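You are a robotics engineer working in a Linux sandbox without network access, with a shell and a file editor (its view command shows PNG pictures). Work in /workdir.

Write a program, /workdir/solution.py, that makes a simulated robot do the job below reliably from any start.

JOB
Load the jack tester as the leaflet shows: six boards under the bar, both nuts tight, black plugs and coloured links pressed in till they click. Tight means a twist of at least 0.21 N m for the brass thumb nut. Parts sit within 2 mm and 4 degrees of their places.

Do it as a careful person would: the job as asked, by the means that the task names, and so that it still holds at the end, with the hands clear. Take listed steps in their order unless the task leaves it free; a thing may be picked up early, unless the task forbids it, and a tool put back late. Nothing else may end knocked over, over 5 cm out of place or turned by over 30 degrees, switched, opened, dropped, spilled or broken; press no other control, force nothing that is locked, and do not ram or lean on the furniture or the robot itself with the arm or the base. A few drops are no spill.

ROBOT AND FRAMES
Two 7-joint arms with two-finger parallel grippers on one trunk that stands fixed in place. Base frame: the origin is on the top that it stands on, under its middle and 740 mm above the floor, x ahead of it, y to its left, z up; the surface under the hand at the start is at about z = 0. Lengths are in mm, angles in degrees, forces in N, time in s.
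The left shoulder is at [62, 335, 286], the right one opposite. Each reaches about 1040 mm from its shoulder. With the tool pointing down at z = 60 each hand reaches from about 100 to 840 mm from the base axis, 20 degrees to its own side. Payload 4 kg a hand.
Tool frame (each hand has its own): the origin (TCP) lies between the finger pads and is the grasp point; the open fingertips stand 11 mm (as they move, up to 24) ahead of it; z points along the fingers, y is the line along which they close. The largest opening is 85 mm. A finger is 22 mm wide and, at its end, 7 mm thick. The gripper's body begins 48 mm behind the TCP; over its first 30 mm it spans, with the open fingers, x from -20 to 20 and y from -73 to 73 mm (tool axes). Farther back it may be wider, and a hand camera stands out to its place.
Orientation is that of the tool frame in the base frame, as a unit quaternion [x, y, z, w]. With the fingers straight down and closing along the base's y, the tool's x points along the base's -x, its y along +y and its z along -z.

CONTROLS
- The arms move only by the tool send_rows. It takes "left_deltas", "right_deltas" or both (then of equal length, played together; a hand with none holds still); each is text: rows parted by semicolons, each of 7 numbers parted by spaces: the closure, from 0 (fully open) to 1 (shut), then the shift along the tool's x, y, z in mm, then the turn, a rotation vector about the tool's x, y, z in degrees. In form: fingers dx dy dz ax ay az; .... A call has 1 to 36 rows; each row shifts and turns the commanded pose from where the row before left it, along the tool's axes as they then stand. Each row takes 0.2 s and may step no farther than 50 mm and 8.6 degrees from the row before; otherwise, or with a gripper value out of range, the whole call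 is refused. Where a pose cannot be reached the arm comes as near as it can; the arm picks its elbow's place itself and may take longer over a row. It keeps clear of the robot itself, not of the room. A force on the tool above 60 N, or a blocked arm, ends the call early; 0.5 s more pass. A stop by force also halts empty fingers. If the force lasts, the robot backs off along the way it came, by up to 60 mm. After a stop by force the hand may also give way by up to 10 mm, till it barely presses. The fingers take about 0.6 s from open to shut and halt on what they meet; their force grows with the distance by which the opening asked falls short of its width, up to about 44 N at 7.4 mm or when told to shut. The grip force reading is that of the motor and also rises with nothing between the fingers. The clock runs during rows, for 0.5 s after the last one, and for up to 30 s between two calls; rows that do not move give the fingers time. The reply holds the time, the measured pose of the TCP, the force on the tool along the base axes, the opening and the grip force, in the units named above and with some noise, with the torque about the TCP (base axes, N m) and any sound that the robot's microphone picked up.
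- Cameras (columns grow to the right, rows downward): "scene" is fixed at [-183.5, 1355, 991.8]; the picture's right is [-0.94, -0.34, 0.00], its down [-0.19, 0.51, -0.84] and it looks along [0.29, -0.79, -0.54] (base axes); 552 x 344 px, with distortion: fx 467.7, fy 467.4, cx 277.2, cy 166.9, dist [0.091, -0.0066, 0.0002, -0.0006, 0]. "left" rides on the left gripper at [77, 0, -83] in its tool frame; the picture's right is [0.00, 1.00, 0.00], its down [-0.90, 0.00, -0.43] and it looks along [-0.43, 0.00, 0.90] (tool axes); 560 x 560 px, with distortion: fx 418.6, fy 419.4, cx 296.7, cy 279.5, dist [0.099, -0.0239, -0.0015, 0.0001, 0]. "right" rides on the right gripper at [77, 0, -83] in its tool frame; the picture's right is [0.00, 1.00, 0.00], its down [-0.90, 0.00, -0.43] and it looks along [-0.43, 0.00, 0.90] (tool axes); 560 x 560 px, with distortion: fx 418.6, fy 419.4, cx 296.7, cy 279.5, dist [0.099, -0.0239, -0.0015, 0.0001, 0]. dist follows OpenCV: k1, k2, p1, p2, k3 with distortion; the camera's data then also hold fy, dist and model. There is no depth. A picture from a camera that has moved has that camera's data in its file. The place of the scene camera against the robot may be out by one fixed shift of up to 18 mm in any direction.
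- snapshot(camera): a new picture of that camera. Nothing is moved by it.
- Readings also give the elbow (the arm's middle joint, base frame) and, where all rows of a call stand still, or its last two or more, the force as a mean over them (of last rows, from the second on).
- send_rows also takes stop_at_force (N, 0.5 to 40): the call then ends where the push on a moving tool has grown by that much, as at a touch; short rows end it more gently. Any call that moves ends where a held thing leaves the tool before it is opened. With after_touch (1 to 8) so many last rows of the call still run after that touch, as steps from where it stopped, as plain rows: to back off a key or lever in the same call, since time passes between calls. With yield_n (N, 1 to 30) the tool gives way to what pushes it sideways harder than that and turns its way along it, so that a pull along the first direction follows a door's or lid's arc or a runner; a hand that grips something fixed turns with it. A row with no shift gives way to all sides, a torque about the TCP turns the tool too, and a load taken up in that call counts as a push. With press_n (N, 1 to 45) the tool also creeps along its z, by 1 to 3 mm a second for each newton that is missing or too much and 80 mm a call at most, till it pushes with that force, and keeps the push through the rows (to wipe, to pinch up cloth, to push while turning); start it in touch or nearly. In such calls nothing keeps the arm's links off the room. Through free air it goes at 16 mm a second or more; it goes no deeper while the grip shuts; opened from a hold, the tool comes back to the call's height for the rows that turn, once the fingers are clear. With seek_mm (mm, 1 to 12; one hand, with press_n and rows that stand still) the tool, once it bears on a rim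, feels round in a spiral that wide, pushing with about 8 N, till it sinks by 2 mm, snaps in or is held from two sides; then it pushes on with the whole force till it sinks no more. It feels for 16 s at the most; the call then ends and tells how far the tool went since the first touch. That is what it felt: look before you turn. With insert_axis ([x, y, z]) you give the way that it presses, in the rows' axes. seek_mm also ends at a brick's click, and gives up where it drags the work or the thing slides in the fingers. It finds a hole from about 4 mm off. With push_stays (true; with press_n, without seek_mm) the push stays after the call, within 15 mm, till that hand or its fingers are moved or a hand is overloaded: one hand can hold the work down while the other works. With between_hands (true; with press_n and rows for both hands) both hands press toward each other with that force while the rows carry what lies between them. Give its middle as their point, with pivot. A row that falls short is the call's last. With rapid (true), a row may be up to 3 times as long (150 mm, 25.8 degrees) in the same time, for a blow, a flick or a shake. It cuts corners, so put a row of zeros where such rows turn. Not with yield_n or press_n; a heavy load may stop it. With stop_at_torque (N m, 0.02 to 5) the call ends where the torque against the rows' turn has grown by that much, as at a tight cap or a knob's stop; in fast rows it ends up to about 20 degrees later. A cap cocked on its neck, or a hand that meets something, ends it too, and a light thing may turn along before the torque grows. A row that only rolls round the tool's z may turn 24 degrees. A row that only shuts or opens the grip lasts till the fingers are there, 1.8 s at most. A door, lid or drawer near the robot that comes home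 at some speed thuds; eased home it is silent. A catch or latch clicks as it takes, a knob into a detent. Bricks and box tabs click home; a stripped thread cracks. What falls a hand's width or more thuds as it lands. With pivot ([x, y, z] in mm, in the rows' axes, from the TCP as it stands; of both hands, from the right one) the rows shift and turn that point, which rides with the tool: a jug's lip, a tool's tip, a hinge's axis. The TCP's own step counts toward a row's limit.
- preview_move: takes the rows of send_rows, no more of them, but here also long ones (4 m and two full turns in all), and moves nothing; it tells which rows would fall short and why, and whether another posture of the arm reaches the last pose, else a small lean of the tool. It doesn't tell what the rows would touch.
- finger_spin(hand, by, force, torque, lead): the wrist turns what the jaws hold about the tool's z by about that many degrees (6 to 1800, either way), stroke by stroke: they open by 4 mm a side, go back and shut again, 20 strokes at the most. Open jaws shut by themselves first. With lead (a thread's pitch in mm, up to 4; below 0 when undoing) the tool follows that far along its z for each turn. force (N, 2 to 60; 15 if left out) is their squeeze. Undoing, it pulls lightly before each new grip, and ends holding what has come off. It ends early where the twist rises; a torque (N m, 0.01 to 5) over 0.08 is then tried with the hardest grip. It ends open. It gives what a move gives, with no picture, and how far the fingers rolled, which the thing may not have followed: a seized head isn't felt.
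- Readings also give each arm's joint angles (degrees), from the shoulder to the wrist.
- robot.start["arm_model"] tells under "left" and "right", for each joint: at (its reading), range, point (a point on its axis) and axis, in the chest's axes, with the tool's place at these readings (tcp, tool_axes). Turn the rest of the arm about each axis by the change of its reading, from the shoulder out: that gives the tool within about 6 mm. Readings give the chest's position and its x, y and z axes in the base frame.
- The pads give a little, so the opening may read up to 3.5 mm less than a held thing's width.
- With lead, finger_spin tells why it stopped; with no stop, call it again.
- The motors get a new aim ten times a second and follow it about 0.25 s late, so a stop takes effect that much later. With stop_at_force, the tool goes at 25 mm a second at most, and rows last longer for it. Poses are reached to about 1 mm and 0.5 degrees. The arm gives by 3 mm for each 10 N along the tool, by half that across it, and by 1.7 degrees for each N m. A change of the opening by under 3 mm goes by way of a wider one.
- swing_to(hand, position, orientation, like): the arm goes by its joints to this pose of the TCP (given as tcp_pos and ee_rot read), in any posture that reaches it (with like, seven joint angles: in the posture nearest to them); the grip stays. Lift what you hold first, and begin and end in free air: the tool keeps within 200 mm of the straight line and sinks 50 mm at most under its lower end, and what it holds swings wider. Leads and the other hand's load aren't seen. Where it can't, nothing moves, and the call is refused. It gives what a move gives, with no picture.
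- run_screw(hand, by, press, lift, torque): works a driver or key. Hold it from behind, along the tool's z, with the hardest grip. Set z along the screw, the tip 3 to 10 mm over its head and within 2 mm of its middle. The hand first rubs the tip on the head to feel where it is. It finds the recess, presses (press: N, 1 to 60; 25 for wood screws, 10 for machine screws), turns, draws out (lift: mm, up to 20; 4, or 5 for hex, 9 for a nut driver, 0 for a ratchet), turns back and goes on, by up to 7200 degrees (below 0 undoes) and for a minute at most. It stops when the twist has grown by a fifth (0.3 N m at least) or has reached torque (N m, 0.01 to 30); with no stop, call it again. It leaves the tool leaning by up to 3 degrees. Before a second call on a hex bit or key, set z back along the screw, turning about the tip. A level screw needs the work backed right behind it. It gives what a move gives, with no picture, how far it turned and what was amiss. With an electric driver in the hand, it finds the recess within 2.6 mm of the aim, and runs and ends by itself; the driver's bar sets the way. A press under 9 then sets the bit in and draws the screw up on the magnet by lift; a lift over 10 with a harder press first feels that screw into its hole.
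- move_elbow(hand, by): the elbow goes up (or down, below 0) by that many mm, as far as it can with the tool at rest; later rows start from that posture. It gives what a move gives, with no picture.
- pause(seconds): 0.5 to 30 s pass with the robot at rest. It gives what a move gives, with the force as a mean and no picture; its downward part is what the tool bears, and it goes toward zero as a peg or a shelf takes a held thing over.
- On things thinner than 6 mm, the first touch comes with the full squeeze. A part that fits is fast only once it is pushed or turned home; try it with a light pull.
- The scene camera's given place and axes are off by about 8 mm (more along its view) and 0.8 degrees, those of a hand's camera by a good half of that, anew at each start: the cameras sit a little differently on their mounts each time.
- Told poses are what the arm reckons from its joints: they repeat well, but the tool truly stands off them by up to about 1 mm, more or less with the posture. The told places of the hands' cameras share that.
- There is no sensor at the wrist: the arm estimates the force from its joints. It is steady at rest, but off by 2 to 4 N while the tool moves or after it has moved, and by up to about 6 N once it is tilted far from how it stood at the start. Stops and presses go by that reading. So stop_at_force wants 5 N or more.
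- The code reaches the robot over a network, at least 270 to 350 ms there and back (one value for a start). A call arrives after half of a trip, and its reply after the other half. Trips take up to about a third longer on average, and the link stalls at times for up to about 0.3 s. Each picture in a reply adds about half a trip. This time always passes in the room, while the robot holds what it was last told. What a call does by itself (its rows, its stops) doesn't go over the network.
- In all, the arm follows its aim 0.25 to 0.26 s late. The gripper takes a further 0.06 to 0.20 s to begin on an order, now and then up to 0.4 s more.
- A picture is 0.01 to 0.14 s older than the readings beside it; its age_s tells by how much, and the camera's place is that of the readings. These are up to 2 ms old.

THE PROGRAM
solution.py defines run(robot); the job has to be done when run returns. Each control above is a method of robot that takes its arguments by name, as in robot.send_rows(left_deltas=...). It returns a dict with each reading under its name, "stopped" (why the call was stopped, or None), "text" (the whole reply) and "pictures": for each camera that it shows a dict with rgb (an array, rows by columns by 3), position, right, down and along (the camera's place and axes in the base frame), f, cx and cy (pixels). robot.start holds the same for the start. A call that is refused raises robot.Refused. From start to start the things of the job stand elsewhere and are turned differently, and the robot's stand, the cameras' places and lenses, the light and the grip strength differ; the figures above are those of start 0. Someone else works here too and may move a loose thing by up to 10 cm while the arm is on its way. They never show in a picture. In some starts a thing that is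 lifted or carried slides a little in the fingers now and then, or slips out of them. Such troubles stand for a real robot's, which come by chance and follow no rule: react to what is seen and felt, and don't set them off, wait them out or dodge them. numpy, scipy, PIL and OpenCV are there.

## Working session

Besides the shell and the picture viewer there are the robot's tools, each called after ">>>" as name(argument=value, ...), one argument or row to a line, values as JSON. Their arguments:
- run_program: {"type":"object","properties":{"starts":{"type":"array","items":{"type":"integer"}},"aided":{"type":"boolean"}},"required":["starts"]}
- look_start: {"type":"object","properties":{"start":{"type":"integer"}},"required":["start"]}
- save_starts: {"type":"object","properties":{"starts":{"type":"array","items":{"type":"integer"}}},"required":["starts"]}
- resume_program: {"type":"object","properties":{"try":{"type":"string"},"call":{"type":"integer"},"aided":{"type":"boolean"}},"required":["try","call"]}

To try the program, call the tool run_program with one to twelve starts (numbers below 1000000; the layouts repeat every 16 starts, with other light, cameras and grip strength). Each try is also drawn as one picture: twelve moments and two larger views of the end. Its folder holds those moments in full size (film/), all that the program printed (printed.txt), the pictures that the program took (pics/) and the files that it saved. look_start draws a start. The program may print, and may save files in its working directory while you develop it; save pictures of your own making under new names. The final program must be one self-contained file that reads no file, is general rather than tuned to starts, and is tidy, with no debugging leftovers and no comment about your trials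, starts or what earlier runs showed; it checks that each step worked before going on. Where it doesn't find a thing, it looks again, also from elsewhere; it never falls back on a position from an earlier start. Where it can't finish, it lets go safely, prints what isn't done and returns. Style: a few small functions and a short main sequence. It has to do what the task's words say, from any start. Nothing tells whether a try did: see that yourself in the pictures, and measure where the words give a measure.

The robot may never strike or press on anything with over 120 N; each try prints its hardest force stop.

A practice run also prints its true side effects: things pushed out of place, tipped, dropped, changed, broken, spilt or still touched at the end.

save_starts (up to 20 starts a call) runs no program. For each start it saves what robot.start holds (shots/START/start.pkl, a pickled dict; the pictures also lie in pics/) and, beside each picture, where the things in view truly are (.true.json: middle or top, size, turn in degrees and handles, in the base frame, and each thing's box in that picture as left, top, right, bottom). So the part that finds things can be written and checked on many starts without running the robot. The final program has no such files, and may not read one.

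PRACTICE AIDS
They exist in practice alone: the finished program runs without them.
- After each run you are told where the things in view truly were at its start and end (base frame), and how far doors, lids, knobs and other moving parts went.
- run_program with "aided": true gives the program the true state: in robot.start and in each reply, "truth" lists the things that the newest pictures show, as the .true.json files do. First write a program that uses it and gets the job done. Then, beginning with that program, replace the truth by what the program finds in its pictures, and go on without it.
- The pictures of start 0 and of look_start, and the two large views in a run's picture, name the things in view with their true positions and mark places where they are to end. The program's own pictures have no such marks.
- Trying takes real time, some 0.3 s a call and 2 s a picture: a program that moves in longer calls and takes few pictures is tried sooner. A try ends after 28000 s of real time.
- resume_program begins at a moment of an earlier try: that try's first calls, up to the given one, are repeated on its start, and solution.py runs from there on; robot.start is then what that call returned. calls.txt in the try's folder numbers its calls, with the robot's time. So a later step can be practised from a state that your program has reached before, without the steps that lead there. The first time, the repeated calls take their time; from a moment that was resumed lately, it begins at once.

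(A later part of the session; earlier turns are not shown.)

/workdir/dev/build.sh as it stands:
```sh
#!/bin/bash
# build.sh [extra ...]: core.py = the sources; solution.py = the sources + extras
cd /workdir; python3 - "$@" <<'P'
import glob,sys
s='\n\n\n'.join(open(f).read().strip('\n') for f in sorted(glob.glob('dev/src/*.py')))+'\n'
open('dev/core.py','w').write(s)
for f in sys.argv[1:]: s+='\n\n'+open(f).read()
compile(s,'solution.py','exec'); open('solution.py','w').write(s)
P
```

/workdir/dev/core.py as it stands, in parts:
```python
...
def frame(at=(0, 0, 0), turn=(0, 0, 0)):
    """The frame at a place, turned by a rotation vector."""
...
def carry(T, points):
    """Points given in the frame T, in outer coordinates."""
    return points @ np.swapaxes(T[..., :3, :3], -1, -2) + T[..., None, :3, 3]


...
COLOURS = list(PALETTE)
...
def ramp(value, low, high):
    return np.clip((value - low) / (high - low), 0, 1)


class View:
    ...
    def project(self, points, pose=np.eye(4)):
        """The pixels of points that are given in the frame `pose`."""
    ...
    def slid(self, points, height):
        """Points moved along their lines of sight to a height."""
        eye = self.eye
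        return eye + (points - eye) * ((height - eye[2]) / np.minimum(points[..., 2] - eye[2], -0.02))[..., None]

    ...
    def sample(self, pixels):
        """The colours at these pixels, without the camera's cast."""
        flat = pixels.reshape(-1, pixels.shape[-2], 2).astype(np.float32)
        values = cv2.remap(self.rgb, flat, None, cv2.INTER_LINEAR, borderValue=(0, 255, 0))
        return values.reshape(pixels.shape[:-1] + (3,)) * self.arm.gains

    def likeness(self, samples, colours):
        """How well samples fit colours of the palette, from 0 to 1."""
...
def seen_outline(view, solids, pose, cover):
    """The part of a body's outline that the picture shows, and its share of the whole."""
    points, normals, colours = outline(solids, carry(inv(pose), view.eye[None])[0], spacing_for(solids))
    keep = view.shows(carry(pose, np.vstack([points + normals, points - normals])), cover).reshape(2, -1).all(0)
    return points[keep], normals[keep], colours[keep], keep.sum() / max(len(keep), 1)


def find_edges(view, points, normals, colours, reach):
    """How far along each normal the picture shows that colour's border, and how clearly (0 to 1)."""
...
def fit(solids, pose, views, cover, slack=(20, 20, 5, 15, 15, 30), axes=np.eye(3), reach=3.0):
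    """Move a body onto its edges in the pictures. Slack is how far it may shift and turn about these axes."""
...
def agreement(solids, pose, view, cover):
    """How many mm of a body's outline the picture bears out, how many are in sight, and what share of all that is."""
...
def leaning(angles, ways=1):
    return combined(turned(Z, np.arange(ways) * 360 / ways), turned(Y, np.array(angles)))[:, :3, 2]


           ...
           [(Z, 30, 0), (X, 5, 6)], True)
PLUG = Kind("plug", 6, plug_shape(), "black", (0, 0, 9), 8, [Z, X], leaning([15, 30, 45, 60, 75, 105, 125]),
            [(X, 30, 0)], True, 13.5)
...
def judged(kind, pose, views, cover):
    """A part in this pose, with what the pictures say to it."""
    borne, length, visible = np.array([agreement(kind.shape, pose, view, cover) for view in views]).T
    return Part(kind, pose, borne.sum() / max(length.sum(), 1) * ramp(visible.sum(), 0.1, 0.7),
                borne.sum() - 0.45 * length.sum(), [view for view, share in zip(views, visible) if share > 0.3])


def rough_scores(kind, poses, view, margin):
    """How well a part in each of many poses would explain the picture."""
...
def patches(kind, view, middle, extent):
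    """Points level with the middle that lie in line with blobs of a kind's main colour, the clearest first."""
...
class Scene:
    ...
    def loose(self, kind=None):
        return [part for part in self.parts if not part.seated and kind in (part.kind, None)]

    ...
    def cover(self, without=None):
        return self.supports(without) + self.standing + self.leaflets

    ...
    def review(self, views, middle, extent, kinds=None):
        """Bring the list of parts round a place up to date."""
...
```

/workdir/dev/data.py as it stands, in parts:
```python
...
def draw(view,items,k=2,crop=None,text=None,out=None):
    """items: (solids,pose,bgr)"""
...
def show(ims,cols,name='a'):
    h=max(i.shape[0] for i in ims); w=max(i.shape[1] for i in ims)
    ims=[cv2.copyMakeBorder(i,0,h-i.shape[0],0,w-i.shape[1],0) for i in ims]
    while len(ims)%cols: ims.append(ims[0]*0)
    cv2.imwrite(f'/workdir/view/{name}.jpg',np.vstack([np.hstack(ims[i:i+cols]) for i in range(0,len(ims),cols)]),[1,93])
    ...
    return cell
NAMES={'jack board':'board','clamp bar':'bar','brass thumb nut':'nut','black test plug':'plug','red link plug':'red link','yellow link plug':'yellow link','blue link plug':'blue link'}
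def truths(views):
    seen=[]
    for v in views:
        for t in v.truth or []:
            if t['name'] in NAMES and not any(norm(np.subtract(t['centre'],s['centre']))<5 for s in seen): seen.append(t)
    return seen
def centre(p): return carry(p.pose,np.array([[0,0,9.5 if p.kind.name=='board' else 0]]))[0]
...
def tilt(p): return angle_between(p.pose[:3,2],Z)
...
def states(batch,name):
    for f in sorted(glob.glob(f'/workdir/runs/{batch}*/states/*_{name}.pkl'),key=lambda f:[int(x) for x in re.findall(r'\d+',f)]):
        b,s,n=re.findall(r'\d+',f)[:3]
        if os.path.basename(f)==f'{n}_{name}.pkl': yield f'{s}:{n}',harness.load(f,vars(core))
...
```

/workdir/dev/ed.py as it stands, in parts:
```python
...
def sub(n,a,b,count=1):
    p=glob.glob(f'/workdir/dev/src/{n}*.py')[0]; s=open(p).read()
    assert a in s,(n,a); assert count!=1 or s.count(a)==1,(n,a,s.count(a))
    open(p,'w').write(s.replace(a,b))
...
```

View /workdir/view/a.jpg

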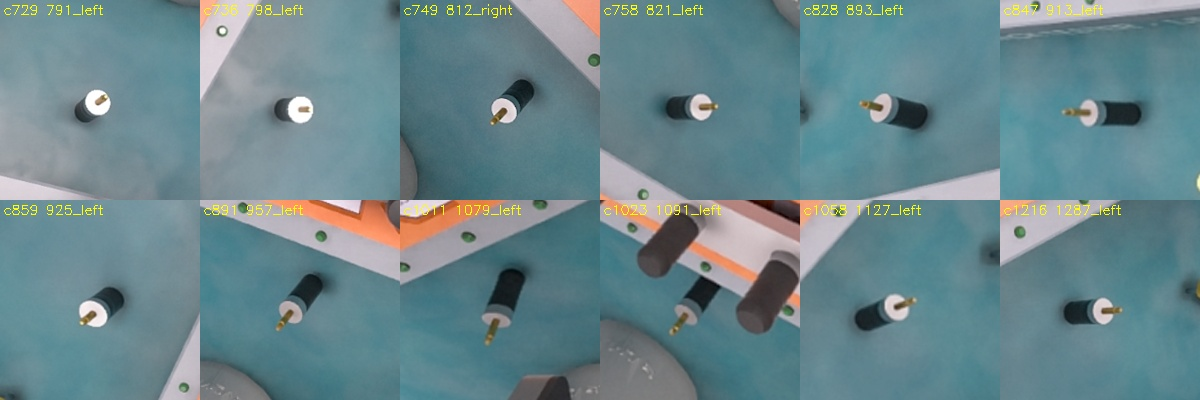

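```bash
cd /workdir/dev; cat t_rev.py two.sh ed.py; sed -n 1,200p harness.py; ls ../runs/035_start187/states | awk -F_ '$1>715 && $1<770'
```

```text
"""t_rev.py k batch: close looks, old result (from trace) against new"""
from data import *
cv2.setNumThreads(1)
n=0
for i,(tag,a) in enumerate(states(sys.argv[2],'review')):
    if i%2!=int(sys.argv[1]): continue
    cell,views,mid=a[:3]
    if not cell.loose_kinds(): continue
    cell.review(*a[1:]); T=truths(views[::-1])
    for p in cell.loose():
        if set(views)&set(p.views) and norm(p.middle-mid)<40:
            t,d=match(p,T); n+=1
            if t is None or d>2 or abs(tilt(p)-t['tilt'])>8:
                print(tag,p.kind.name,f"d{d:.1f} t{tilt(p):.0f} true {t and t['tilt']} s{p.score:.2f}",flush=True)
print(n)
#!/bin/bash
# two.sh script args: run halves in parallel, then montage /tmp/ims*.pkl -> view/a.jpg
s=$1; shift; rm -f /tmp/ims?.pkl; export OMP_NUM_THREADS=1 OPENBLAS_NUM_THREADS=1
python3 $s 0 "$@" > /tmp/o0 2>&1 & python3 $s 1 "$@" > /tmp/o1 2>&1; wait; cat /tmp/o0 /tmp/o1
python3 -c "
from data import *
ims=[i for f in sorted(glob.glob('/tmp/ims?.pkl')) for i in pickle.load(open(f,'rb'))]
print(len(ims),'pictures')
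if ims: show(ims[:${MAXI:-32}],${COLS:-8})"
import glob
def sub(n,a,b,count=1):
    p=glob.glob(f'/workdir/dev/src/{n}*.py')[0]; s=open(p).read()
    assert a in s,(n,a); assert count!=1 or s.count(a)==1,(n,a,s.count(a))
    open(p,'w').write(s.replace(a,b))
def cut(n,a,b,new):
    """replace from a up to (not including) b; b=None: to the end"""
    p=glob.glob(f'/workdir/dev/src/{n}*.py')[0]; s=open(p).read()
    i=s.index(a); j=len(s) if b is None else s.index(b,i+1)
    open(p,'w').write(s[:i]+new+s[j:])
"""dev only: trace, state snapshots (states/N_name.pkl), resume"""
import pickle,time,builtins,os,io,sys,glob,traceback
import numpy as np, cv2
class P(pickle.Pickler):
    def persistent_id(s,o):
        n=type(o).__name__
        if n=='Kind': return ('kind',o.name)
        if n=='Hold': return ('hold',)+next((k.name,i) for k in s.G['KINDS'] for i,h in enumerate(s.G['holds_of'](k)) if h is o)
        if n=='Logged': return ('robot',)
        if isinstance(o,type) and s.G.get(o.__name__) is o and o.__name__!='Rotation': return ('class',o.__name__)
        if isinstance(o,np.ndarray) and o.ndim==3 and o.dtype==np.uint8: return ('rgb',s.files[id(o)])
class U(pickle.Unpickler):
    def persistent_load(s,p):
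        K={k.name:k for k in s.G['KINDS']}
        if p[0]=='kind': return K[p[1]]
        if p[0]=='hold': return s.G['holds_of'](K[p[1]])[p[2]]
        if p[0]=='robot': return s.robot
        if p[0]=='class': return s.G[p[1]]
        return p[1]
FILES={}
def lazy(G):
    V=G['View']
    def get(v):
        r=v.__dict__['rgb']
        if isinstance(r,str):
            v.file=f=r; r=v.__dict__['rgb']=cv2.GaussianBlur(np.load(f),(0,0),0.6); FILES[id(r)]=f
        return r
    V.rgb=property(get,lambda v,x:v.__dict__.__setitem__('rgb',x))
def load(f,G,robot=None):
    lazy(G); u=U(open(f,'rb')); u.G=G; u.robot=robot; return u.load()
class Logged:
    def __init__(s,robot):
        s._r=robot; s.start=robot.start; s.Refused=robot.Refused; s._f=open('trace.txt','w'); s._n=0; s._t=time.time(); s._p=open('calls.pkl','wb'); s.last=None; s.truth=None
        if 'arm_model' not in s.start: s.start=dict(s.start,arm_model=pickle.load(open('/workdir/shots/0/start.pkl','rb'))['arm_model'])
        pickle.dump({k:v for k,v in s.start.items() if k!='pictures'},s._p)
    def note(s,*a): print('      #',*a,file=s._f,flush=True)
    def __getattr__(s,name):
        if name.startswith('__'): raise AttributeError(name)
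        def f(**k):
            if os.path.exists('/workdir/STOP') or time.time()-s._t>LIMIT: raise KeyboardInterrupt
            s._n+=1; t=time.time()
            try: r=getattr(s._r,name)(**k)
            except s.Refused as e:
                s._n-=1; print(name,'REFUSED',e,file=s._f,flush=True); pickle.dump((name,k,str(e)),s._p); raise
            side=k.get('hand') or k.get('camera') or ('left' if 'left_deltas' in k else 'right')
            o={a:b for a,b in k.items() if a not in('hand','camera','left_deltas','right_deltas','like','position','orientation')}
            line=f"{s._n} [{t-s._t:.0f}+{time.time()-t:.1f}] {name[:5]} {side[0]}"
            if name=='send_rows': line+=f" n={k[side+'_deltas'].count(';')+1}"
            if 'time' in r:
                ex=[l for l in r['text'].split('\n') if not l.startswith(('time','left_','right_','chest','truth')) and 'joints allow' not in l]
                line+=f" {o or ''} t={r['time']} p={r[side+'_tcp_pos']} F={r[side+'_force']} gap={r[side+'_finger_gap']}/{r[side+'_grasp_force']} q={[round(v) for v in r[side+'_joint angles']]} {' | '.join(ex)}"
            print(line.replace(', ',','),file=s._f,flush=True)
            if name=='snapshot':
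                s.last=os.path.abspath(f'raw/{s._n}.npy'); np.save(s.last,r['pictures'][side]['rgb']); s.truth=r.get('truth')
            pickle.dump((name,k,{a:b for a,b in r.items() if a!='pictures'}),s._p); s._p.flush()
            return r
        return f
LIMIT=float(open('/workdir/dev/limit').read())
def main(G,run,robot):
    cv2.setNumThreads(1)
    r=Logged(robot); os.makedirs('raw',exist_ok=True); os.makedirs('states',exist_ok=True)
    def pr(*a):
        r.note('PRINT',*a)
        if not G.get('QUIET',True) or str(a[0]).startswith(('Not','The')): builtins.print(*a)
    G['print']=pr; G['note']=r.note; np.set_printoptions(precision=1,suppress=True,linewidth=200)
    init=G['View'].__init__
    def vinit(v,*a): init(v,*a); FILES[id(v.rgb)]=r.last; v.truth=r.truth; v.n=r._n
    G['View'].__init__=vinit
    vec=lambda T:np.concatenate(G['offset'](np.eye(4),T)); off=lambda A,B:np.concatenate(G['offset'](A,B))
    def save(name,*o):
        p=P(open(f'states/{r._n}_{name}.pkl','wb')); p.G=G; p.files=FILES; p.dump(o)
    def desc(cell,p): return f"{p.kind.name}{(p.pose-cell.tester)[:3,3].round().astype(int).tolist()}t{G['angle_between'](p.pose[:3,2],G['Z']):.0f}s{p.score:.2f}".replace(' ','')
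    def wrap(owner,name,before=None,after=None,keep=True):
        d=G if owner is None else None
        f=G.get(name) if d else getattr(G[owner],name,None)
        if f is None: return
        def g(*a,**k):
            if keep: save(name,*a)
            b=before(*a) if before else None
            if isinstance(b,str): r.note(name,b)
            res=f(*a,**k)
            if after: r.note(name,'->',after(res,b,*a))
            return res
        if d: G[name]=g
        else: setattr(G[owner],name,g)
    exec(open('/workdir/dev/hooks.py').read(),dict(G,G=G,wrap=wrap,desc=desc,vec=vec,off=off,r=r))
    c=time.process_time()
    try: run(r)
    except KeyboardInterrupt: builtins.print('CUT OFF by the harness')
    except Exception: r.note(traceback.format_exc()); raise
    builtins.print('real %.0f s, cpu %.0f s'%(time.time()-r._t,time.process_time()-c))
720_put_in.pkl
727_fill.pkl
734_find_parts.pkl
734_review.pkl
740_fill.pkl
740_find_parts.pkl
740_review.pkl
749_find_parts.pkl
749_review.pkl
758_fill.pkl
758_find_parts.pkl
758_review.pkl
762_find_parts.pkl
762_review.pkl
762_take.pkl
```

```bash
cd /workdir/dev; python3 - <<'E'
from ed import *
sub('50','''8, [Z, X], leaning([15, 30, 45, 60, 75, 105, 125]),''','''8, [Z, X, -Z], leaning([15, 30, 45, 60, 75, 105, 125, 150]),''')
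E
./build.sh; cat > t_up.py <<'E'
from data import *
cv2.setNumThreads(1)
P={'187':[(195,286)],'182':[(204,-401),(165,81)],'205':[(185,-3)]}
for s,pl in P.items():
  n=0
  for tag,a in states(f'035_start{s}','review'):
    cell,views,mid=a[:3]; T=truths(views[::-1])
    ups=[t for t in T if t['name']=='black test plug' and t['tilt']>170 and norm(np.subtract(t['centre'],mid)[:2])<a[3]]
    if not ups: continue
    n+=1
    if n>8: break
    t0=time.time(); cell.review(*a[1:])
    for t in ups:
        ps=[p for p in cell.loose() if norm(p.middle-t['centre'])<30]
        print(tag,t['centre'],[(p.kind.name,round(norm(centre(p)-t['centre']),1),round(tilt(p)),round(p.score,2),len(p.views)) for p in ps],f'{time.time()-t0:.1f}s',flush=True)
E
python3 t_up.py
```

```text
187:734 [195.0, 286.0, 22.0] [('plug', np.float64(1.0), 180, np.float64(0.55), 2)] 0.3s
187:740 [195.0, 286.0, 22.0] [('plug', np.float64(1.2), 180, np.float64(0.64), 2)] 0.6s
187:749 [195.0, 286.0, 22.0] [] 0.3s
187:758 [195.0, 286.0, 22.0] [] 0.8s
187:859 [195.0, 286.0, 22.0] [] 2.0s
187:886 [195.0, 286.0, 22.0] [] 0.8s
187:895 [195.0, 286.0, 22.0] [] 1.9s
187:1023 [195.0, 286.0, 22.0] [] 1.8s
182:500 [204.0, -401.0, 22.0] [('plug', np.float64(1.6), 180, np.float64(0.55), 2)] 0.2s
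182:505 [204.0, -401.0, 22.0] [('plug', np.float64(1.6), 180, np.float64(0.6), 2)] 0.4s
182:526 [165.0, 81.0, 22.0] [] 0.3s
182:530 [165.0, 81.0, 22.0] [] 0.2s
182:545 [204.0, -401.0, 22.0] [] 1.1s
182:854 [204.0, -401.0, 22.0] [] 0.4s
182:867 [204.0, -401.0, 22.0] [] 0.2s
182:907 [165.0, 81.0, 22.0] [('plug', np.float64(1.1), 180, np.float64(0.58), 2)] 1.1s
205:842 [185.0, -3.0, 22.0] [] 0.2s
205:846 [185.0, -3.0, 22.0] [('plug', np.float64(0.4), 180, np.float64(0.6), 2)] 0.9s
205:1117 [185.0, -3.0, 22.0] [] 0.3s
205:1133 [185.0, -3.0, 22.0] [('plug', np.float64(0.8), 180, np.float64(0.52), 2)] 0.5s
205:1284 [185.0, -3.0, 22.0] [] 1.0s
205:1300 [185.0, -3.0, 22.0] [] 0.6s
205:1462 [185.0, -3.0, 22.0] [] 0.4s
205:1474 [185.0, -3.0, 22.0] [] 0.3s
```

```bash
cd /workdir/dev; cat src/40_view.py src/45_fit.py; sed -n '/^def outline/,/^def [a-z]*(/p' src/10_geometry.py
```

```text
# ---------------------------------------------------------------- pictures

ANY = (-9, 9)
PALETTE = {  # the mix of red, green and blue that it stands out by; ranges of redness, blueness and brightness
    "white": ((1.8, 0, 0), (-0.12, 0.1), (-0.15, 0.1), (0.25, 9)),
    "paper": ((1, 0, 0), (-0.02, 0.15), (-0.25, -0.07), (-0.4, 9)),
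    "steel": ((0.7, 0.3, 0.5), (-0.15, 0.1), (-0.15, 0.1), (-0.3, 9)),
    "pin": ((1, 0, 0), (-0.25, 0.3), (-0.9, 0.1), (-0.9, 9)),
    "black": ((0, -0.5, -0.5), (-0.15, 0.2), (-0.2, 0.2), (-9, -0.35)),
    "hole": ((-1, 0, 0), ANY, ANY, (-9, 0)),
    "brass": ((1, 0, -1), (-0.1, 0.35), (-1.1, -0.2), ANY),
    "yellow": ((1, 0, -1), (-0.1, 0.25), (-9, -0.2), ANY),
    "orange": ((0, 0, -1), (0.15, 0.9), (-9, -0.15), ANY),
    "red": ((1, -1, 0), (0.4, 9), (-0.2, 0.15), ANY),
    "blue": ((0, -1.5, 1.5), ANY, (0.28, 9), ANY)}
COLOURS = list(PALETTE)
CHANNELS = np.array([entry[0] for entry in PALETTE.values()], np.float32)
RANGES = np.array([entry[1:] for entry in PALETTE.values()], np.float32)


def ramp(value, low, high):
    return np.clip((value - low) / (high - low), 0, 1)


class View:
    """A hand camera's picture, with where it was taken from."""

    def __init__(self, picture, tool, arm, gap, blockers):
        self.rgb, self.arm = cv2.GaussianBlur(picture["rgb"], (0, 0), 0.6), arm
        self.brightness = float(np.percentile(self.rgb[::4, ::4, 1], 55))
        self.matrix = np.array([[picture["f"], 0, picture["cx"]],
                                [0, picture.get("fy", picture["f"]), picture["cy"]], [0, 0, 1]])
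        self.lens = np.array(picture.get("dist", np.zeros(5)), float)
        axes = np.array([picture["right"], picture["down"], picture["along"]]).T
        self.told = frame(tool[:3, 3], Rotation.from_matrix(axes @ CAMERA[:3, :3].T).as_rotvec(degrees=True))
        self.blockers = blockers + placed(finger_solids(round(gap)), self.tool)

    @property
    def tool(self):
        return self.arm.correction @ self.told

    @property
    def camera(self):
        return self.tool @ self.arm.mount

    @property
    def eye(self):
        return self.camera[:3, 3]

    def project(self, points, pose=np.eye(4)):
        """The pixels of points that are given in the frame `pose`."""
        x, y, depth = np.moveaxis(carry((inv(self.camera) @ pose).astype(points.dtype), points), -1, 0)
        x, y = x / np.maximum(depth, 5), y / np.maximum(depth, 5)
        k1, k2, p1, p2, k3 = self.lens.tolist()
        (fx, _, cx), (_, fy, cy), _ = self.matrix.tolist()
        r2 = np.minimum(x * x + y * y, 1.3)
        swell = 1 + r2 * (k1 + r2 * (k2 + r2 * k3)) + 2 * (p1 * y + p2 * x)
        return np.stack([(x * swell + p2 * r2) * fx + cx, (y * swell + p1 * r2) * fy + cy], -1)

    def on_level(self, pixels, height):
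        """The points at a height that these pixels show."""
        flat = cv2.undistortPoints(np.reshape(pixels, (-1, 1, 2)).astype(float), self.matrix, self.lens)[:, 0]
        return self.slid(carry(self.camera, np.c_[flat, np.ones(len(flat))]), height)

    def slid(self, points, height):
        """Points moved along their lines of sight to a height."""
        eye = self.eye
        return eye + (points - eye) * ((height - eye[2]) / np.minimum(points[..., 2] - eye[2], -0.02))[..., None]

    def shows(self, points, cover=()):
        """Which points are in the picture and not behind anything."""
        pixels = self.project(points)
        framed = ((pixels >= 3) & (pixels < np.array(self.rgb.shape[1::-1]) - 3)).all(-1)
        return framed & ~hidden(self.eye, points, self.blockers + list(cover))

    def scale(self, point):
        """Pixels per mm at a point."""
        camera = self.camera
        return self.matrix[0, 0] / max((point - camera[:3, 3]) @ camera[:3, 2], 20)

    def merit(self, point):
        """How well the picture can show a point: near is good, and from straight above there is glare."""
        return self.scale(point) * (0.5 + ramp(angle_between(self.eye - point, Z), 10, 25))

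    def sample(self, pixels):
        """The colours at these pixels, without the camera's cast."""
        flat = pixels.reshape(-1, pixels.shape[-2], 2).astype(np.float32)
        values = cv2.remap(self.rgb, flat, None, cv2.INTER_LINEAR, borderValue=(0, 255, 0))
        return values.reshape(pixels.shape[:-1] + (3,)) * self.arm.gains

    def likeness(self, samples, colours):
        """How well samples fit colours of the palette, from 0 to 1."""
        red, green, blue = np.moveaxis(np.log(samples + 6), -1, 0)
        traits = red - green, blue - green, green - float(np.log(self.brightness + 6))
        off = np.float32(0)
        for n, (trait, soft) in enumerate(zip(traits, (0.15, 0.13, 0.45))):
            off = np.maximum(off, np.maximum(RANGES[:, n, 0][colours] - trait, trait - RANGES[:, n, 1][colours]) / soft)
        return 1 - np.minimum(off, 1)
# ---------------------------------------------------------------- fitting shapes to pictures

def rim(solid, eye, spacing):
    """Points on the outline of one solid as the eye sees it, and the outward normals there."""
    rays = solid.points - eye
    ahead = unit(rays.mean(0))
    across = np.linalg.svd(ahead[None])[2][1:]
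    loop = cv2.convexHull((rays @ across.T / (rays @ ahead)[:, None]).astype(np.float32), returnPoints=False)[:, 0]
    corners, sides = rays[loop], rays[np.roll(loop, -1)] - rays[loop]
    normals = np.cross(sides, unit(corners + sides / 2))
    run = np.r_[0, np.cumsum(norm(normals, axis=1))]
    count = max(6, round(run[-1] / spacing))
    share, n = np.modf(np.interp((np.arange(count) + 0.5) * run[-1] / count, run, np.arange(len(run))))
    n = n.astype(int)
    return eye + corners[n] + share[:, None] * sides[n], unit(normals[n]) * -np.sign(normals[n] @ ahead)[:, None]


def outline(solids, eye, spacing, margin=0.6):
    """Points, outward normals and inner colours of the colour borders that the eye sees on a body."""
    rims = {n: rim(solid, eye, spacing) for n, solid in enumerate(solids) if solid.colour}
    points, normals = (np.vstack(arrays) for arrays in zip(*rims.values()))
    owners = np.repeat(list(rims), [len(points) for points, _ in rims.values()])
    hits = first_hits(eye, np.vstack([points + step * normals for step in (-margin, 0.05, margin)]), solids)
    inner, beside, outer = np.where(np.isfinite(hits.min(1)), hits.argmin(1), -1).reshape(3, -1)
    colours = np.array([COLOURS.index(solid.colour) if solid.colour else -1 for solid in solids] + [-1])
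    keep = (inner == owners) & (colours[beside] != colours[owners]) & (colours[outer] != colours[owners])
    return points[keep], normals[keep], colours[owners[keep]]


def spacing_for(solids):
    return 0.5 + norm(solids[0].high - solids[0].low) / 60


def seen_outline(view, solids, pose, cover):
    """The part of a body's outline that the picture shows, and its share of the whole."""
    points, normals, colours = outline(solids, carry(inv(pose), view.eye[None])[0], spacing_for(solids))
    keep = view.shows(carry(pose, np.vstack([points + normals, points - normals])), cover).reshape(2, -1).all(0)
    return points[keep], normals[keep], colours[keep], keep.sum() / max(len(keep), 1)


def find_edges(view, points, normals, colours, reach):
    """How far along each normal the picture shows that colour's border, and how clearly (0 to 1)."""
    pixels = view.project(points)
    across = view.project(points + normals) - pixels
    scale = norm(across, axis=1)
    steps = np.arange(-2 * reach - 3, 2 * reach + 4) / 2
    profile = view.sample(pixels[:, None] + steps[:, None] * unit(across)[:, None])
    signal = np.einsum("nsc,nc->ns", profile, CHANNELS[colours])
    drop, steps = signal[:, :-4] - signal[:, 4:], steps[3:-3]
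    drop = np.where(colours[:, None] == COLOURS.index("pin"), np.abs(drop), drop)  # metal may look light or dark
    before, here, after = drop[:, :-2], drop[:, 1:-1], drop[:, 2:]
    strength = here / (profile[:, 3:-3].mean(-1) + 15) * ((here >= before) & (here > after))
    pick = np.arange(len(points)), (np.sqrt(np.maximum(strength - 0.05, 0)) * np.exp(-0.7 * (steps / reach) ** 2)).argmax(1)
    fine = 0.25 * (after - before)[pick] / np.maximum((2 * here - before - after)[pick], 1e-6)
    return (steps[pick[1]] + fine.clip(-0.25, 0.25)), scale, ramp(strength[pick], 0.05, 0.2)


def levers(points, normals, origin):
    """How far points move along their normals for each mm of shift and each degree of turn about the origin."""
    return np.c_[normals, np.radians(np.cross(points - origin, normals))]


def edge_equations(view, border, pose, reach):
    """Weighted points, normals and misses of an outline against the picture."""
    points, normals = carry(pose, border[0]), border[1] @ pose[:3, :3].T
    miss, scale, clarity = find_edges(view, points, normals, border[2], reach)
    weight = np.sqrt(clarity / (1 + (miss / (0.25 * reach)) ** 2))
    return points, normals * (scale * weight)[:, None], miss * weight


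def calibrate(arm, views, tester):
    """Fit the camera's mount to the nest and the open fingers; returns where this arm finds the tester."""
    nest, pads, start = nest_shape(), pad_shape(), tester
    for reach in (30, 30, 20, 12, 8, 6, 5, 5, 3, 3, 2, 2):
        slack = np.array([30, 30, 0.01 if reach > 3 else 1, 0.03, 0.03, 5, 4, 4, 6, 0.4, 0.4, 0.4])
        rows = [np.diag(1 / slack)]
        misses = [np.concatenate(offset(tester, start) + offset(np.eye(4), inv(arm.mount) @ CAMERA)) / slack]
        for view, on_bench in product(views, (1, 0) if reach < 6 else (1,)):
            border = seen_outline(view, nest, tester, []) if on_bench else outline(pads, arm.mount[:3, 3], 1)
            points, normals, miss = edge_equations(view, border, tester if on_bench else view.tool, reach)
            local = carry(inv(view.camera), points), normals @ view.camera[:3, :3]
            trust = 0.25 if on_bench else 1
            rows.append(trust * np.c_[on_bench * levers(points, normals, tester[:3, 3]), -levers(*local, 0)])
            misses.append(trust * miss)
        step = np.linalg.lstsq(np.vstack(rows), np.concatenate(misses), rcond=None)[0]
        tester, arm.mount = moved(tester, step[:3], step[3:6]), arm.mount @ frame(step[6:9], step[9:])
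    spots = carry(tester, lattice((15, 30), (-100, 100), (DECK, DECK), 5))
    deck = np.vstack([view.sample(view.project(spots))[view.shows(spots)] for view in views])
    deck = deck[deck[:, 1] <= np.median(deck[:, 1])]
    arm.gains = (arm.gains * DECK_TINT / np.median(deck / deck[:, 1:2], 0)).astype(np.float32)
    return tester


def fit(solids, pose, views, cover, slack=(20, 20, 5, 15, 15, 30), axes=np.eye(3), reach=3.0):
    """Move a body onto its edges in the pictures. Slack is how far it may shift and turn about these axes."""
    start, stiffness = pose, np.kron(np.eye(2), axes.T) / np.array(slack)[:, None]
    scales = [view.scale(pose[:3, 3]) for view in views]
    for n, span in enumerate((reach, reach, reach / 2, 1, 0.7)):
        if n % 2 == 0:
            borders = [seen_outline(view, solids, pose, cover) for view in views]
        rows, misses = [stiffness], [stiffness @ np.concatenate(offset(pose, start))]
        for view, scale, border in zip(views, scales, borders):
            if len(border[0]):
                points, normals, miss = edge_equations(view, border, pose, max(2, round(span * scale)))
                rows.append(0.5 * min(scales) / scale * levers(points, normals, pose[:3, 3]))
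                misses.append(0.5 * min(scales) / scale * miss)
        step = np.linalg.lstsq(np.vstack(rows), np.concatenate(misses), rcond=None)[0]
        pose = moved(pose, step[:3], step[3:])
    return pose


def agreement(solids, pose, view, cover):
    """How many mm of a body's outline the picture bears out, how many are in sight, and what share of all that is."""
    points, normals, colours, visible = seen_outline(view, solids, pose, cover)
    if not len(points):
        return 0.0, 0.0, 0.0
    points, normals = carry(pose, points), normals @ pose[:3, :3].T
    miss, scale, clarity = find_edges(view, points, normals, colours, max(2, round(view.scale(pose[:3, 3]))))
    close = ramp(np.abs(miss) / np.maximum(1, 0.5 * scale), 2, 0.6)
    like = view.likeness(view.sample(view.project(points - 1.3 * normals)), colours)
    return np.sum(clarity * close * like) * spacing_for(solids), len(points) * spacing_for(solids), visible
```

```bash
cd /workdir/dev; cat > t_up2.py <<'E'
from data import *
cv2.setNumThreads(1)
ims=[]
for s in ('187','182','205'):
  n=0
  for tag,a in states(f'035_start{s}','review'):
    cell,views,mid=a[:3]; T=truths(views[::-1])
    ups=[t for t in T if t['name']=='black test plug' and t['tilt']>170 and norm(np.subtract(t['centre'],mid)[:2])<a[3]]
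    if not ups: continue
    n+=1
    if n>8: break
    t=ups[0]; pose=frame(t['centre'],180*X); cover=cell.cover()
    pose=fit(PLUG.shape,pose,views,cover,(3,3,.5,.1,.1,.1))
    j=judged(PLUG,pose,views,cover)
    print(tag,f'{j.score:.2f}',[(round(float(rough_scores(PLUG,pose[None],v,2.5)[0]),2),round(float(rough_scores(PLUG,pose[None],v,1.2)[0]),2),round(agreement(PLUG.shape,pose,v,cover)[2],2), bool(len(p:=patches(PLUG,v,v.slid(j.middle,12),8)))) for v in views])
    ims+=[draw(v,[(PLUG.shape,pose,(0,0,255))],3,(j.middle,35),tag,150) for v in views]
show(ims,8)
E
python3 t_up2.py | sed 's/np.float64//g'
```

```text
187:734 0.55 [(0.77, 0.76, (1.0), False), (0.6, 0.44, (1.0), False)]
187:740 0.65 [(0.87, 0.8, (1.0), True), (0.67, 0.63, (1.0), False)]
187:749 0.46 [(0.65, 0.65, (1.0), False), (0.62, 0.46, (1.0), False)]
187:758 0.54 [(0.74, 0.68, (1.0), False), (0.66, 0.63, (1.0), False)]
187:859 0.49 [(0.63, 0.48, (1.0), False), (0.68, 0.61, (1.0), False)]
187:886 0.53 [(0.7, 0.64, (1.0), False), (0.68, 0.67, (1.0), False)]
187:895 0.51 [(0.67, 0.61, (1.0), False), (0.61, 0.59, (1.0), False)]
187:1023 0.47 [(0.17, 0.13, (0.13), False), (0.58, 0.48, (0.82), False)]
182:500 0.55 [(0.87, 0.66, (1.0), True), (0.71, 0.72, (1.0), False)]
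182:505 0.60 [(0.81, 0.7, (1.0), True), (0.66, 0.62, (1.0), False)]
182:526 0.48 [(0.65, 0.61, (1.0), False), (0.61, 0.51, (1.0), False)]
182:530 0.52 [(0.63, 0.62, (1.0), False), (0.63, 0.62, (1.0), False)]
182:545 0.36 [(0.57, 0.51, (1.0), False), (0.67, 0.68, (0.75), False)]
182:854 0.35 [(0.65, 0.58, (1.0), False), (0.74, 0.62, (1.0), True)]
182:867 0.53 [(0.61, 0.57, (1.0), False), (0.81, 0.71, (1.0), True)]
182:907 0.57 [(0.64, 0.62, (1.0), False), (0.69, 0.74, (1.0), True)]
205:842 0.55 [(0.72, 0.68, (1.0), False), (0.7, 0.63, (1.0), False)]
205:846 0.60 [(0.75, 0.7, (1.0), True), (0.57, 0.56, (1.0), False)]
205:1117 0.46 [(0.71, 0.69, (1.0), False), (0.62, 0.55, (1.0), False)]
205:1133 0.55 [(0.77, 0.73, (1.0), True), (0.59, 0.57, (1.0), False)]
205:1284 0.48 [(0.7, 0.71, (1.0), False), (0.67, 0.54, (1.0), True)]
205:1300 0.46 [(0.61, 0.54, (1.0), False), (0.72, 0.53, (1.0), True)]
205:1462 0.52 [(0.61, 0.6, (1.0), False), (0.66, 0.63, (1.0), False)]
205:1474 0.56 [(0.64, 0.62, (1.0), False), (0.62, 0.56, (1.0), False)]
```

View /workdir/view/a.jpg

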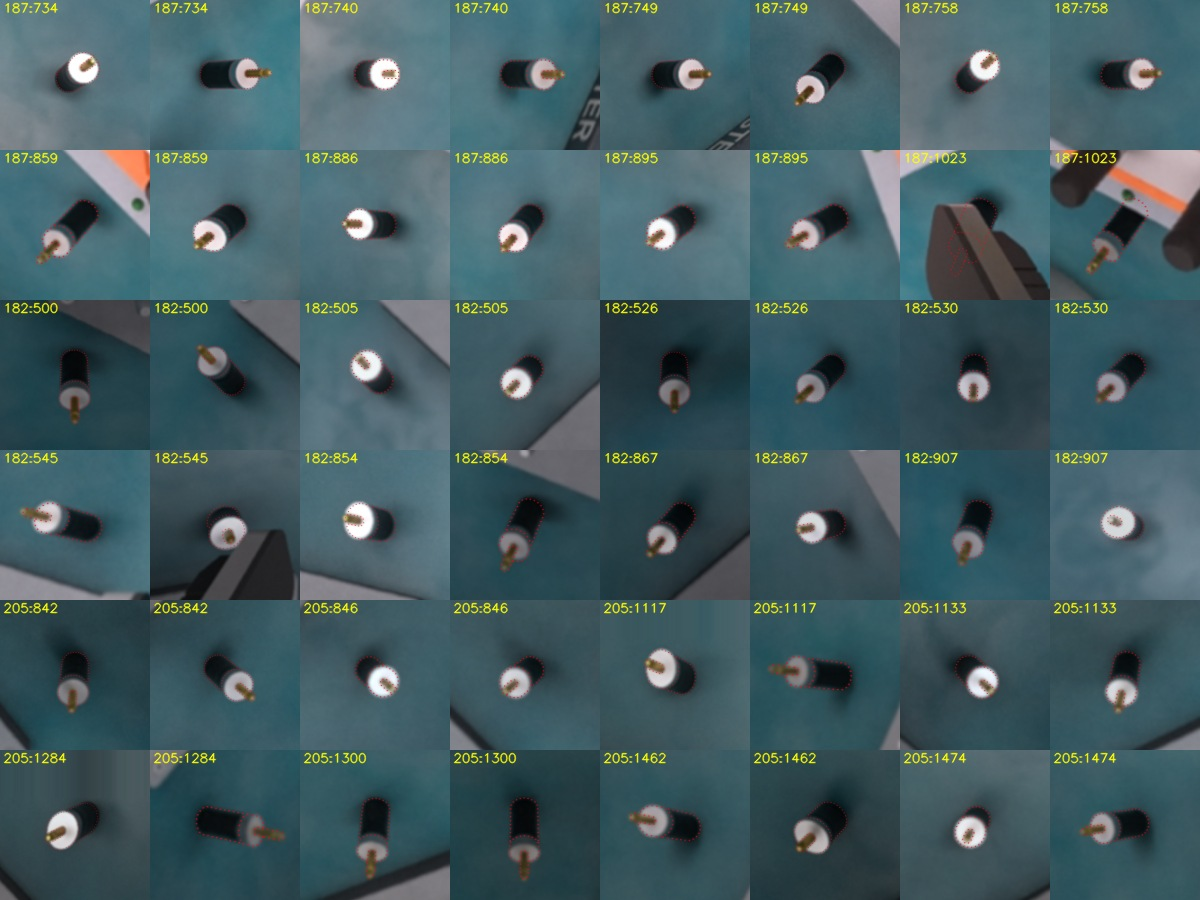

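```bash
cd /workdir/dev; cat > t_up3.py <<'E'
from data import *
cv2.setNumThreads(1)
import collections
R=collections.defaultdict(list)
for s in ('187','182','205'):
  n=0
  for tag,a in states(f'035_start{s}','review'):
    cell,views,mid=a[:3]; T=truths(views[::-1])
    ups=[t for t in T if t['name']=='black test plug' and t['tilt']>170 and norm(np.subtract(t['centre'],mid)[:2])<a[3]]
    if not ups: continue
    n+=1
    if n>8: break
    t=ups[0]; pose=frame(t['centre'],180*X); cover=cell.cover()
    pose=fit(PLUG.shape,pose,views,cover,(3,3,.5,.1,.1,.1))
    for view in views:
        points, normals, colours, visible = seen_outline(view, PLUG.shape, pose, cover)
        if not len(points): continue
        points, normals = carry(pose, points), normals @ pose[:3, :3].T
        miss, scale, clarity = find_edges(view, points, normals, colours, max(2, round(view.scale(pose[:3, 3]))))
        close = ramp(np.abs(miss) / np.maximum(1, 0.5 * scale), 2, 0.6)
        sm=view.sample(view.project(points - 1.3 * normals))
        like = view.likeness(sm, colours)
        r,g,b=np.log(sm+6).T
        for c in set(colours):
            m=colours==c
            R[s,COLOURS[c]].append([m.sum(),clarity[m].mean(),close[m].mean(),like[m].mean(),np.median((r-g)[m]),np.median((b-g)[m]),np.median(g[m]-np.log(view.brightness+6))])
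for k,v in R.items(): print(k,np.mean(v,0),np.min(v,0)[4:],np.max(v,0)[4:])
E
python3 t_up3.py
```

```text
('187', 'pin') [39.    0.97  0.78  0.92 -0.07 -0.02  0.5 ] [-0.25 -0.03 -0.28] [-0.02  0.03  0.73]
('187', 'black') [33.5   1.    0.97  0.08 -0.39  0.07 -1.25] [-0.49  0.03 -1.98] [-0.21  0.09 -0.96]
('187', 'brass') [22.53  0.97  0.96  1.    0.13 -0.51 -0.27] [ 0.04 -0.83 -0.5 ] [ 0.18 -0.22  0.07]
('182', 'pin') [38.44  0.92  0.74  0.98 -0.02 -0.03  0.54] [-0.06 -0.07  0.11] [-0.01 -0.    0.84]
('182', 'black') [33.69  0.96  0.91  0.15 -0.37  0.07 -1.16] [-0.57  0.04 -1.48] [-0.17  0.1  -0.4 ]
('182', 'brass') [21.19  0.75  0.83  0.95  0.14 -0.45 -0.14] [ 0.05 -0.82 -0.45] [ 0.22 -0.12  0.38]
('205', 'pin') [38.81  0.92  0.8   0.99 -0.03 -0.02  0.52] [-0.09 -0.03 -0.14] [ 0.  -0.   0.9]
('205', 'black') [36.25  0.96  0.95  0.07 -0.38  0.05 -1.17] [-0.49  0.03 -1.45] [-0.23  0.06 -0.92]
('205', 'brass') [22.75  0.87  0.9   1.    0.14 -0.48 -0.09] [ 0.07 -0.69 -0.35] [ 0.2  -0.26  0.31]
```

```bash
cd /workdir/dev; cat t_vis.py; time ./two.sh t_vis.py 035 2>&1 | tail -30
```

```text
"""t_vis.py k batch: first surveys vs truth"""
from data import *
cv2.setNumThreads(1)
k=int(sys.argv[1]); ims=[]
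for d in sorted(glob.glob(f'../runs/{sys.argv[2]}_start*'))[k::2]:
    run=os.path.basename(d); fs=glob.glob(d+'/states/*_find_parts.pkl')
    if not fs: continue
    n=min(int(os.path.basename(f).split('_')[0]) for f in fs)
    cell,views=state(run,n,'find_parts')[:2]; cell.parts=[]; recal(cell,views); t0=time.process_time(); cell.find_parts(views); T=truths(views)
    got=[match(p,T)[0] for p in cell.parts if match(p,T)[1]<12]
    miss=[t for t in T if not any(t is g for g in got)]; false=[p for p in cell.parts if match(p,T)[1]>=12]
    print(run,'%.0fs'%(time.process_time()-t0),len(T),'MISS',[(NAMES[t['name']],[int(x) for x in t['centre']]) for t in miss],'FALSE',[(p.kind.name,centre(p).round().astype(int).tolist(),round(float(p.score),2),len(p.views)) for p in false],'off',[(p.kind.name,round(match(p,T)[1])) for p in cell.parts if 3<match(p,T)[1]<12])
    for t in miss:
        c=np.array(t['centre']); vs=sorted([v for v in views if v.shows(c[None]+3*Z,cell.cover())[0]],key=lambda v:-v.scale(c))[:3]
        ims+=[draw(v,[(p.kind.shape,p.pose,(0,0,255)) for p in cell.parts if norm(p.middle-c)<50],2,(c,45),f"{run[9:]} {t['name'][:10]}",200) for v in vs]
pickle.dump(ims,open(f'/tmp/ims{k}.pkl','wb'))
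035_start178 64s 18 MISS [] FALSE [] off []
035_start180 63s 18 MISS [] FALSE [] off [('bar', 4)]
035_start182 45s 18 MISS [] FALSE [] off []
035_start184 43s 18 MISS [] FALSE [] off []
035_start186 55s 18 MISS [] FALSE [] off [('nut', 5)]
035_start204 53s 16 MISS [('plug', [-22, -316, 7])] FALSE [('blue link', [315, -498, 19], 0.92, 2), ('yellow link', [164, -190, 20], 0.89, 3)] off []
035_start179 50s 18 MISS [] FALSE [] off []
035_start181 52s 18 MISS [] FALSE [] off []
035_start183 48s 18 MISS [] FALSE [] off []
035_start185 49s 18 MISS [] FALSE [] off []
035_start187 58s 17 MISS [] FALSE [('blue link', [52, 81, 15], 0.72, 3)] off [('nut', 10)]
035_start205 49s 17 MISS [] FALSE [('blue link', [194, 187, 20], 0.79, 3)] off []
1 pictures
real	6m37.182s
user	10m32.841s
sys	0m5.758s
```

```bash
cd /workdir/dev; python3 - <<'E'
from ed import *
sub('40','''"black": ((0, -0.5, -0.5), (-0.15, 0.2),''','''"black": ((0, -0.5, -0.5), (-0.4, 0.2),''')
E
./build.sh; python3 t_up.py | sed 's/np.float64//g'; time ./two.sh t_vis.py 035 2>&1 | tail -30
```

```text
187:734 [195.0, 286.0, 22.0] [('plug', (1.0), 180, (0.72), 2)] 0.3s
187:740 [195.0, 286.0, 22.0] [('plug', (1.2), 180, (0.82), 2)] 0.9s
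187:749 [195.0, 286.0, 22.0] [('plug', (0.9), 180, (0.68), 2)] 0.8s
187:758 [195.0, 286.0, 22.0] [('plug', (0.9), 180, (0.84), 2)] 1.1s
187:859 [195.0, 286.0, 22.0] [('plug', (1.0), 180, (0.71), 2)] 2.6s
187:886 [195.0, 286.0, 22.0] [('plug', (0.9), 180, (0.78), 2)] 1.0s
187:895 [195.0, 286.0, 22.0] [('plug', (1.0), 180, (0.82), 2)] 2.7s
187:1023 [195.0, 286.0, 22.0] [('plug', (0.7), 180, (0.72), 1)] 2.0s
182:500 [204.0, -401.0, 22.0] [('plug', (1.6), 180, (0.77), 2)] 0.5s
182:505 [204.0, -401.0, 22.0] [('plug', (1.8), 180, (0.8), 2)] 0.9s
182:526 [165.0, 81.0, 22.0] [('plug', (1.3), 180, (0.65), 2)] 0.5s
182:530 [165.0, 81.0, 22.0] [('plug', (1.2), 180, (0.59), 2)] 0.9s
182:545 [204.0, -401.0, 22.0] [('plug', (2.6), 180, (0.75), 2)] 2.1s
182:854 [204.0, -401.0, 22.0] [('plug', (1.1), 180, (0.59), 2)] 0.9s
182:867 [204.0, -401.0, 22.0] [('plug', (1.7), 180, (0.7), 2)] 0.6s
182:907 [165.0, 81.0, 22.0] [('plug', (1.1), 180, (0.63), 2)] 2.2s
205:842 [185.0, -3.0, 22.0] [('plug', (0.7), 180, (0.87), 2)] 0.4s
205:846 [185.0, -3.0, 22.0] [('plug', (0.8), 180, (0.8), 2)] 0.9s
205:1117 [185.0, -3.0, 22.0] [('plug', (0.8), 180, (0.69), 2)] 1.0s
205:1133 [185.0, -3.0, 22.0] [('plug', (0.8), 180, (0.77), 2)] 0.8s
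205:1284 [185.0, -3.0, 22.0] [('plug', (0.8), 180, (0.71), 2)] 0.7s
205:1300 [185.0, -3.0, 22.0] [('plug', (0.3), 180, (0.71), 2)] 0.8s
205:1462 [185.0, -3.0, 22.0] [('plug', (0.8), 180, (0.78), 2)] 0.7s
205:1474 [185.0, -3.0, 22.0] [('plug', (0.7), 180, (0.81), 2)] 0.6s
035_start178 54s 18 MISS [] FALSE [] off []
035_start180 58s 18 MISS [] FALSE [] off [('bar', 4)]
035_start182 43s 18 MISS [] FALSE [] off []
035_start184 38s 18 MISS [('plug', [348, -440, 7])] FALSE [('plug', [386, -295, 12], 0.59, 3)] off []
035_start186 50s 18 MISS [] FALSE [] off [('nut', 5)]
035_start204 53s 16 MISS [] FALSE [('blue link', [315, -498, 19], 0.92, 2), ('yellow link', [164, -190, 20], 0.89, 3)] off []
035_start179 47s 18 MISS [] FALSE [] off []
035_start181 50s 18 MISS [] FALSE [] off []
035_start183 49s 18 MISS [] FALSE [] off []
035_start185 49s 18 MISS [] FALSE [] off [('plug', 4)]
035_start187 54s 17 MISS [] FALSE [('blue link', [52, 81, 15], 0.72, 3)] off [('nut', 10)]
035_start205 46s 17 MISS [] FALSE [('blue link', [194, 187, 20], 0.79, 3)] off []
3 pictures
real	5m2.154s
user	9m53.716s
sys	0m4.320s
```

```bash
cd /workdir/dev; cp ../view/a.jpg ../view/b.jpg; FAR=500 python3 crop.py 035_start184 386 -295 12 45 0 45 6; python3 -c "
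import cv2,numpy as np
a=cv2.imread('../view/a.jpg');b=cv2.imread('../view/b.jpg')[:,:600]
w=max(a.shape[1],b.shape[1]); f=lambda i:cv2.copyMakeBorder(i,0,0,0,w-i.shape[1],0)
cv2.imwrite('../view/c.jpg',np.vstack([f(a),f(b)]))"; time ./two.sh t_rev.py 033 > /tmp/rev_new; cat /tmp/rev_new | tr '\n' ';' | cut -c1-5000
```

```text
177 177
2
158:670 plug d2.3 t90 true 90 s0.89;158:758 yellow link d99.0 t0 true None s0.84;162:672 blue link d99.0 t0 true None s0.89;172:888 yellow link d99.0 t0 true None s0.89;177:545 plug d2.1 t90 true 90 s0.69;177:815 yellow link d3.4 t1 true 0 s0.71;188:700 blue link d99.0 t0 true None s0.74;189:766 blue link d99.0 t0 true None s0.92;190:669 blue link d99.0 t0 true None s0.92;161;158:718 blue link d99.0 t0 true None s0.91;162:706 yellow link d99.0 t0 true None s0.80;168:828 yellow link d99.0 t0 true None s0.93;172:851 blue link d99.0 t0 true None s0.91;174:763 blue link d99.0 t1 true None s0.94;176:534 plug d2.0 t90 true 90 s0.88;190:711 yellow link d99.0 t0 true None s0.88;163;0 pictures;
real	5m14.857s
user	7m50.303s
sys	0m6.200s
```

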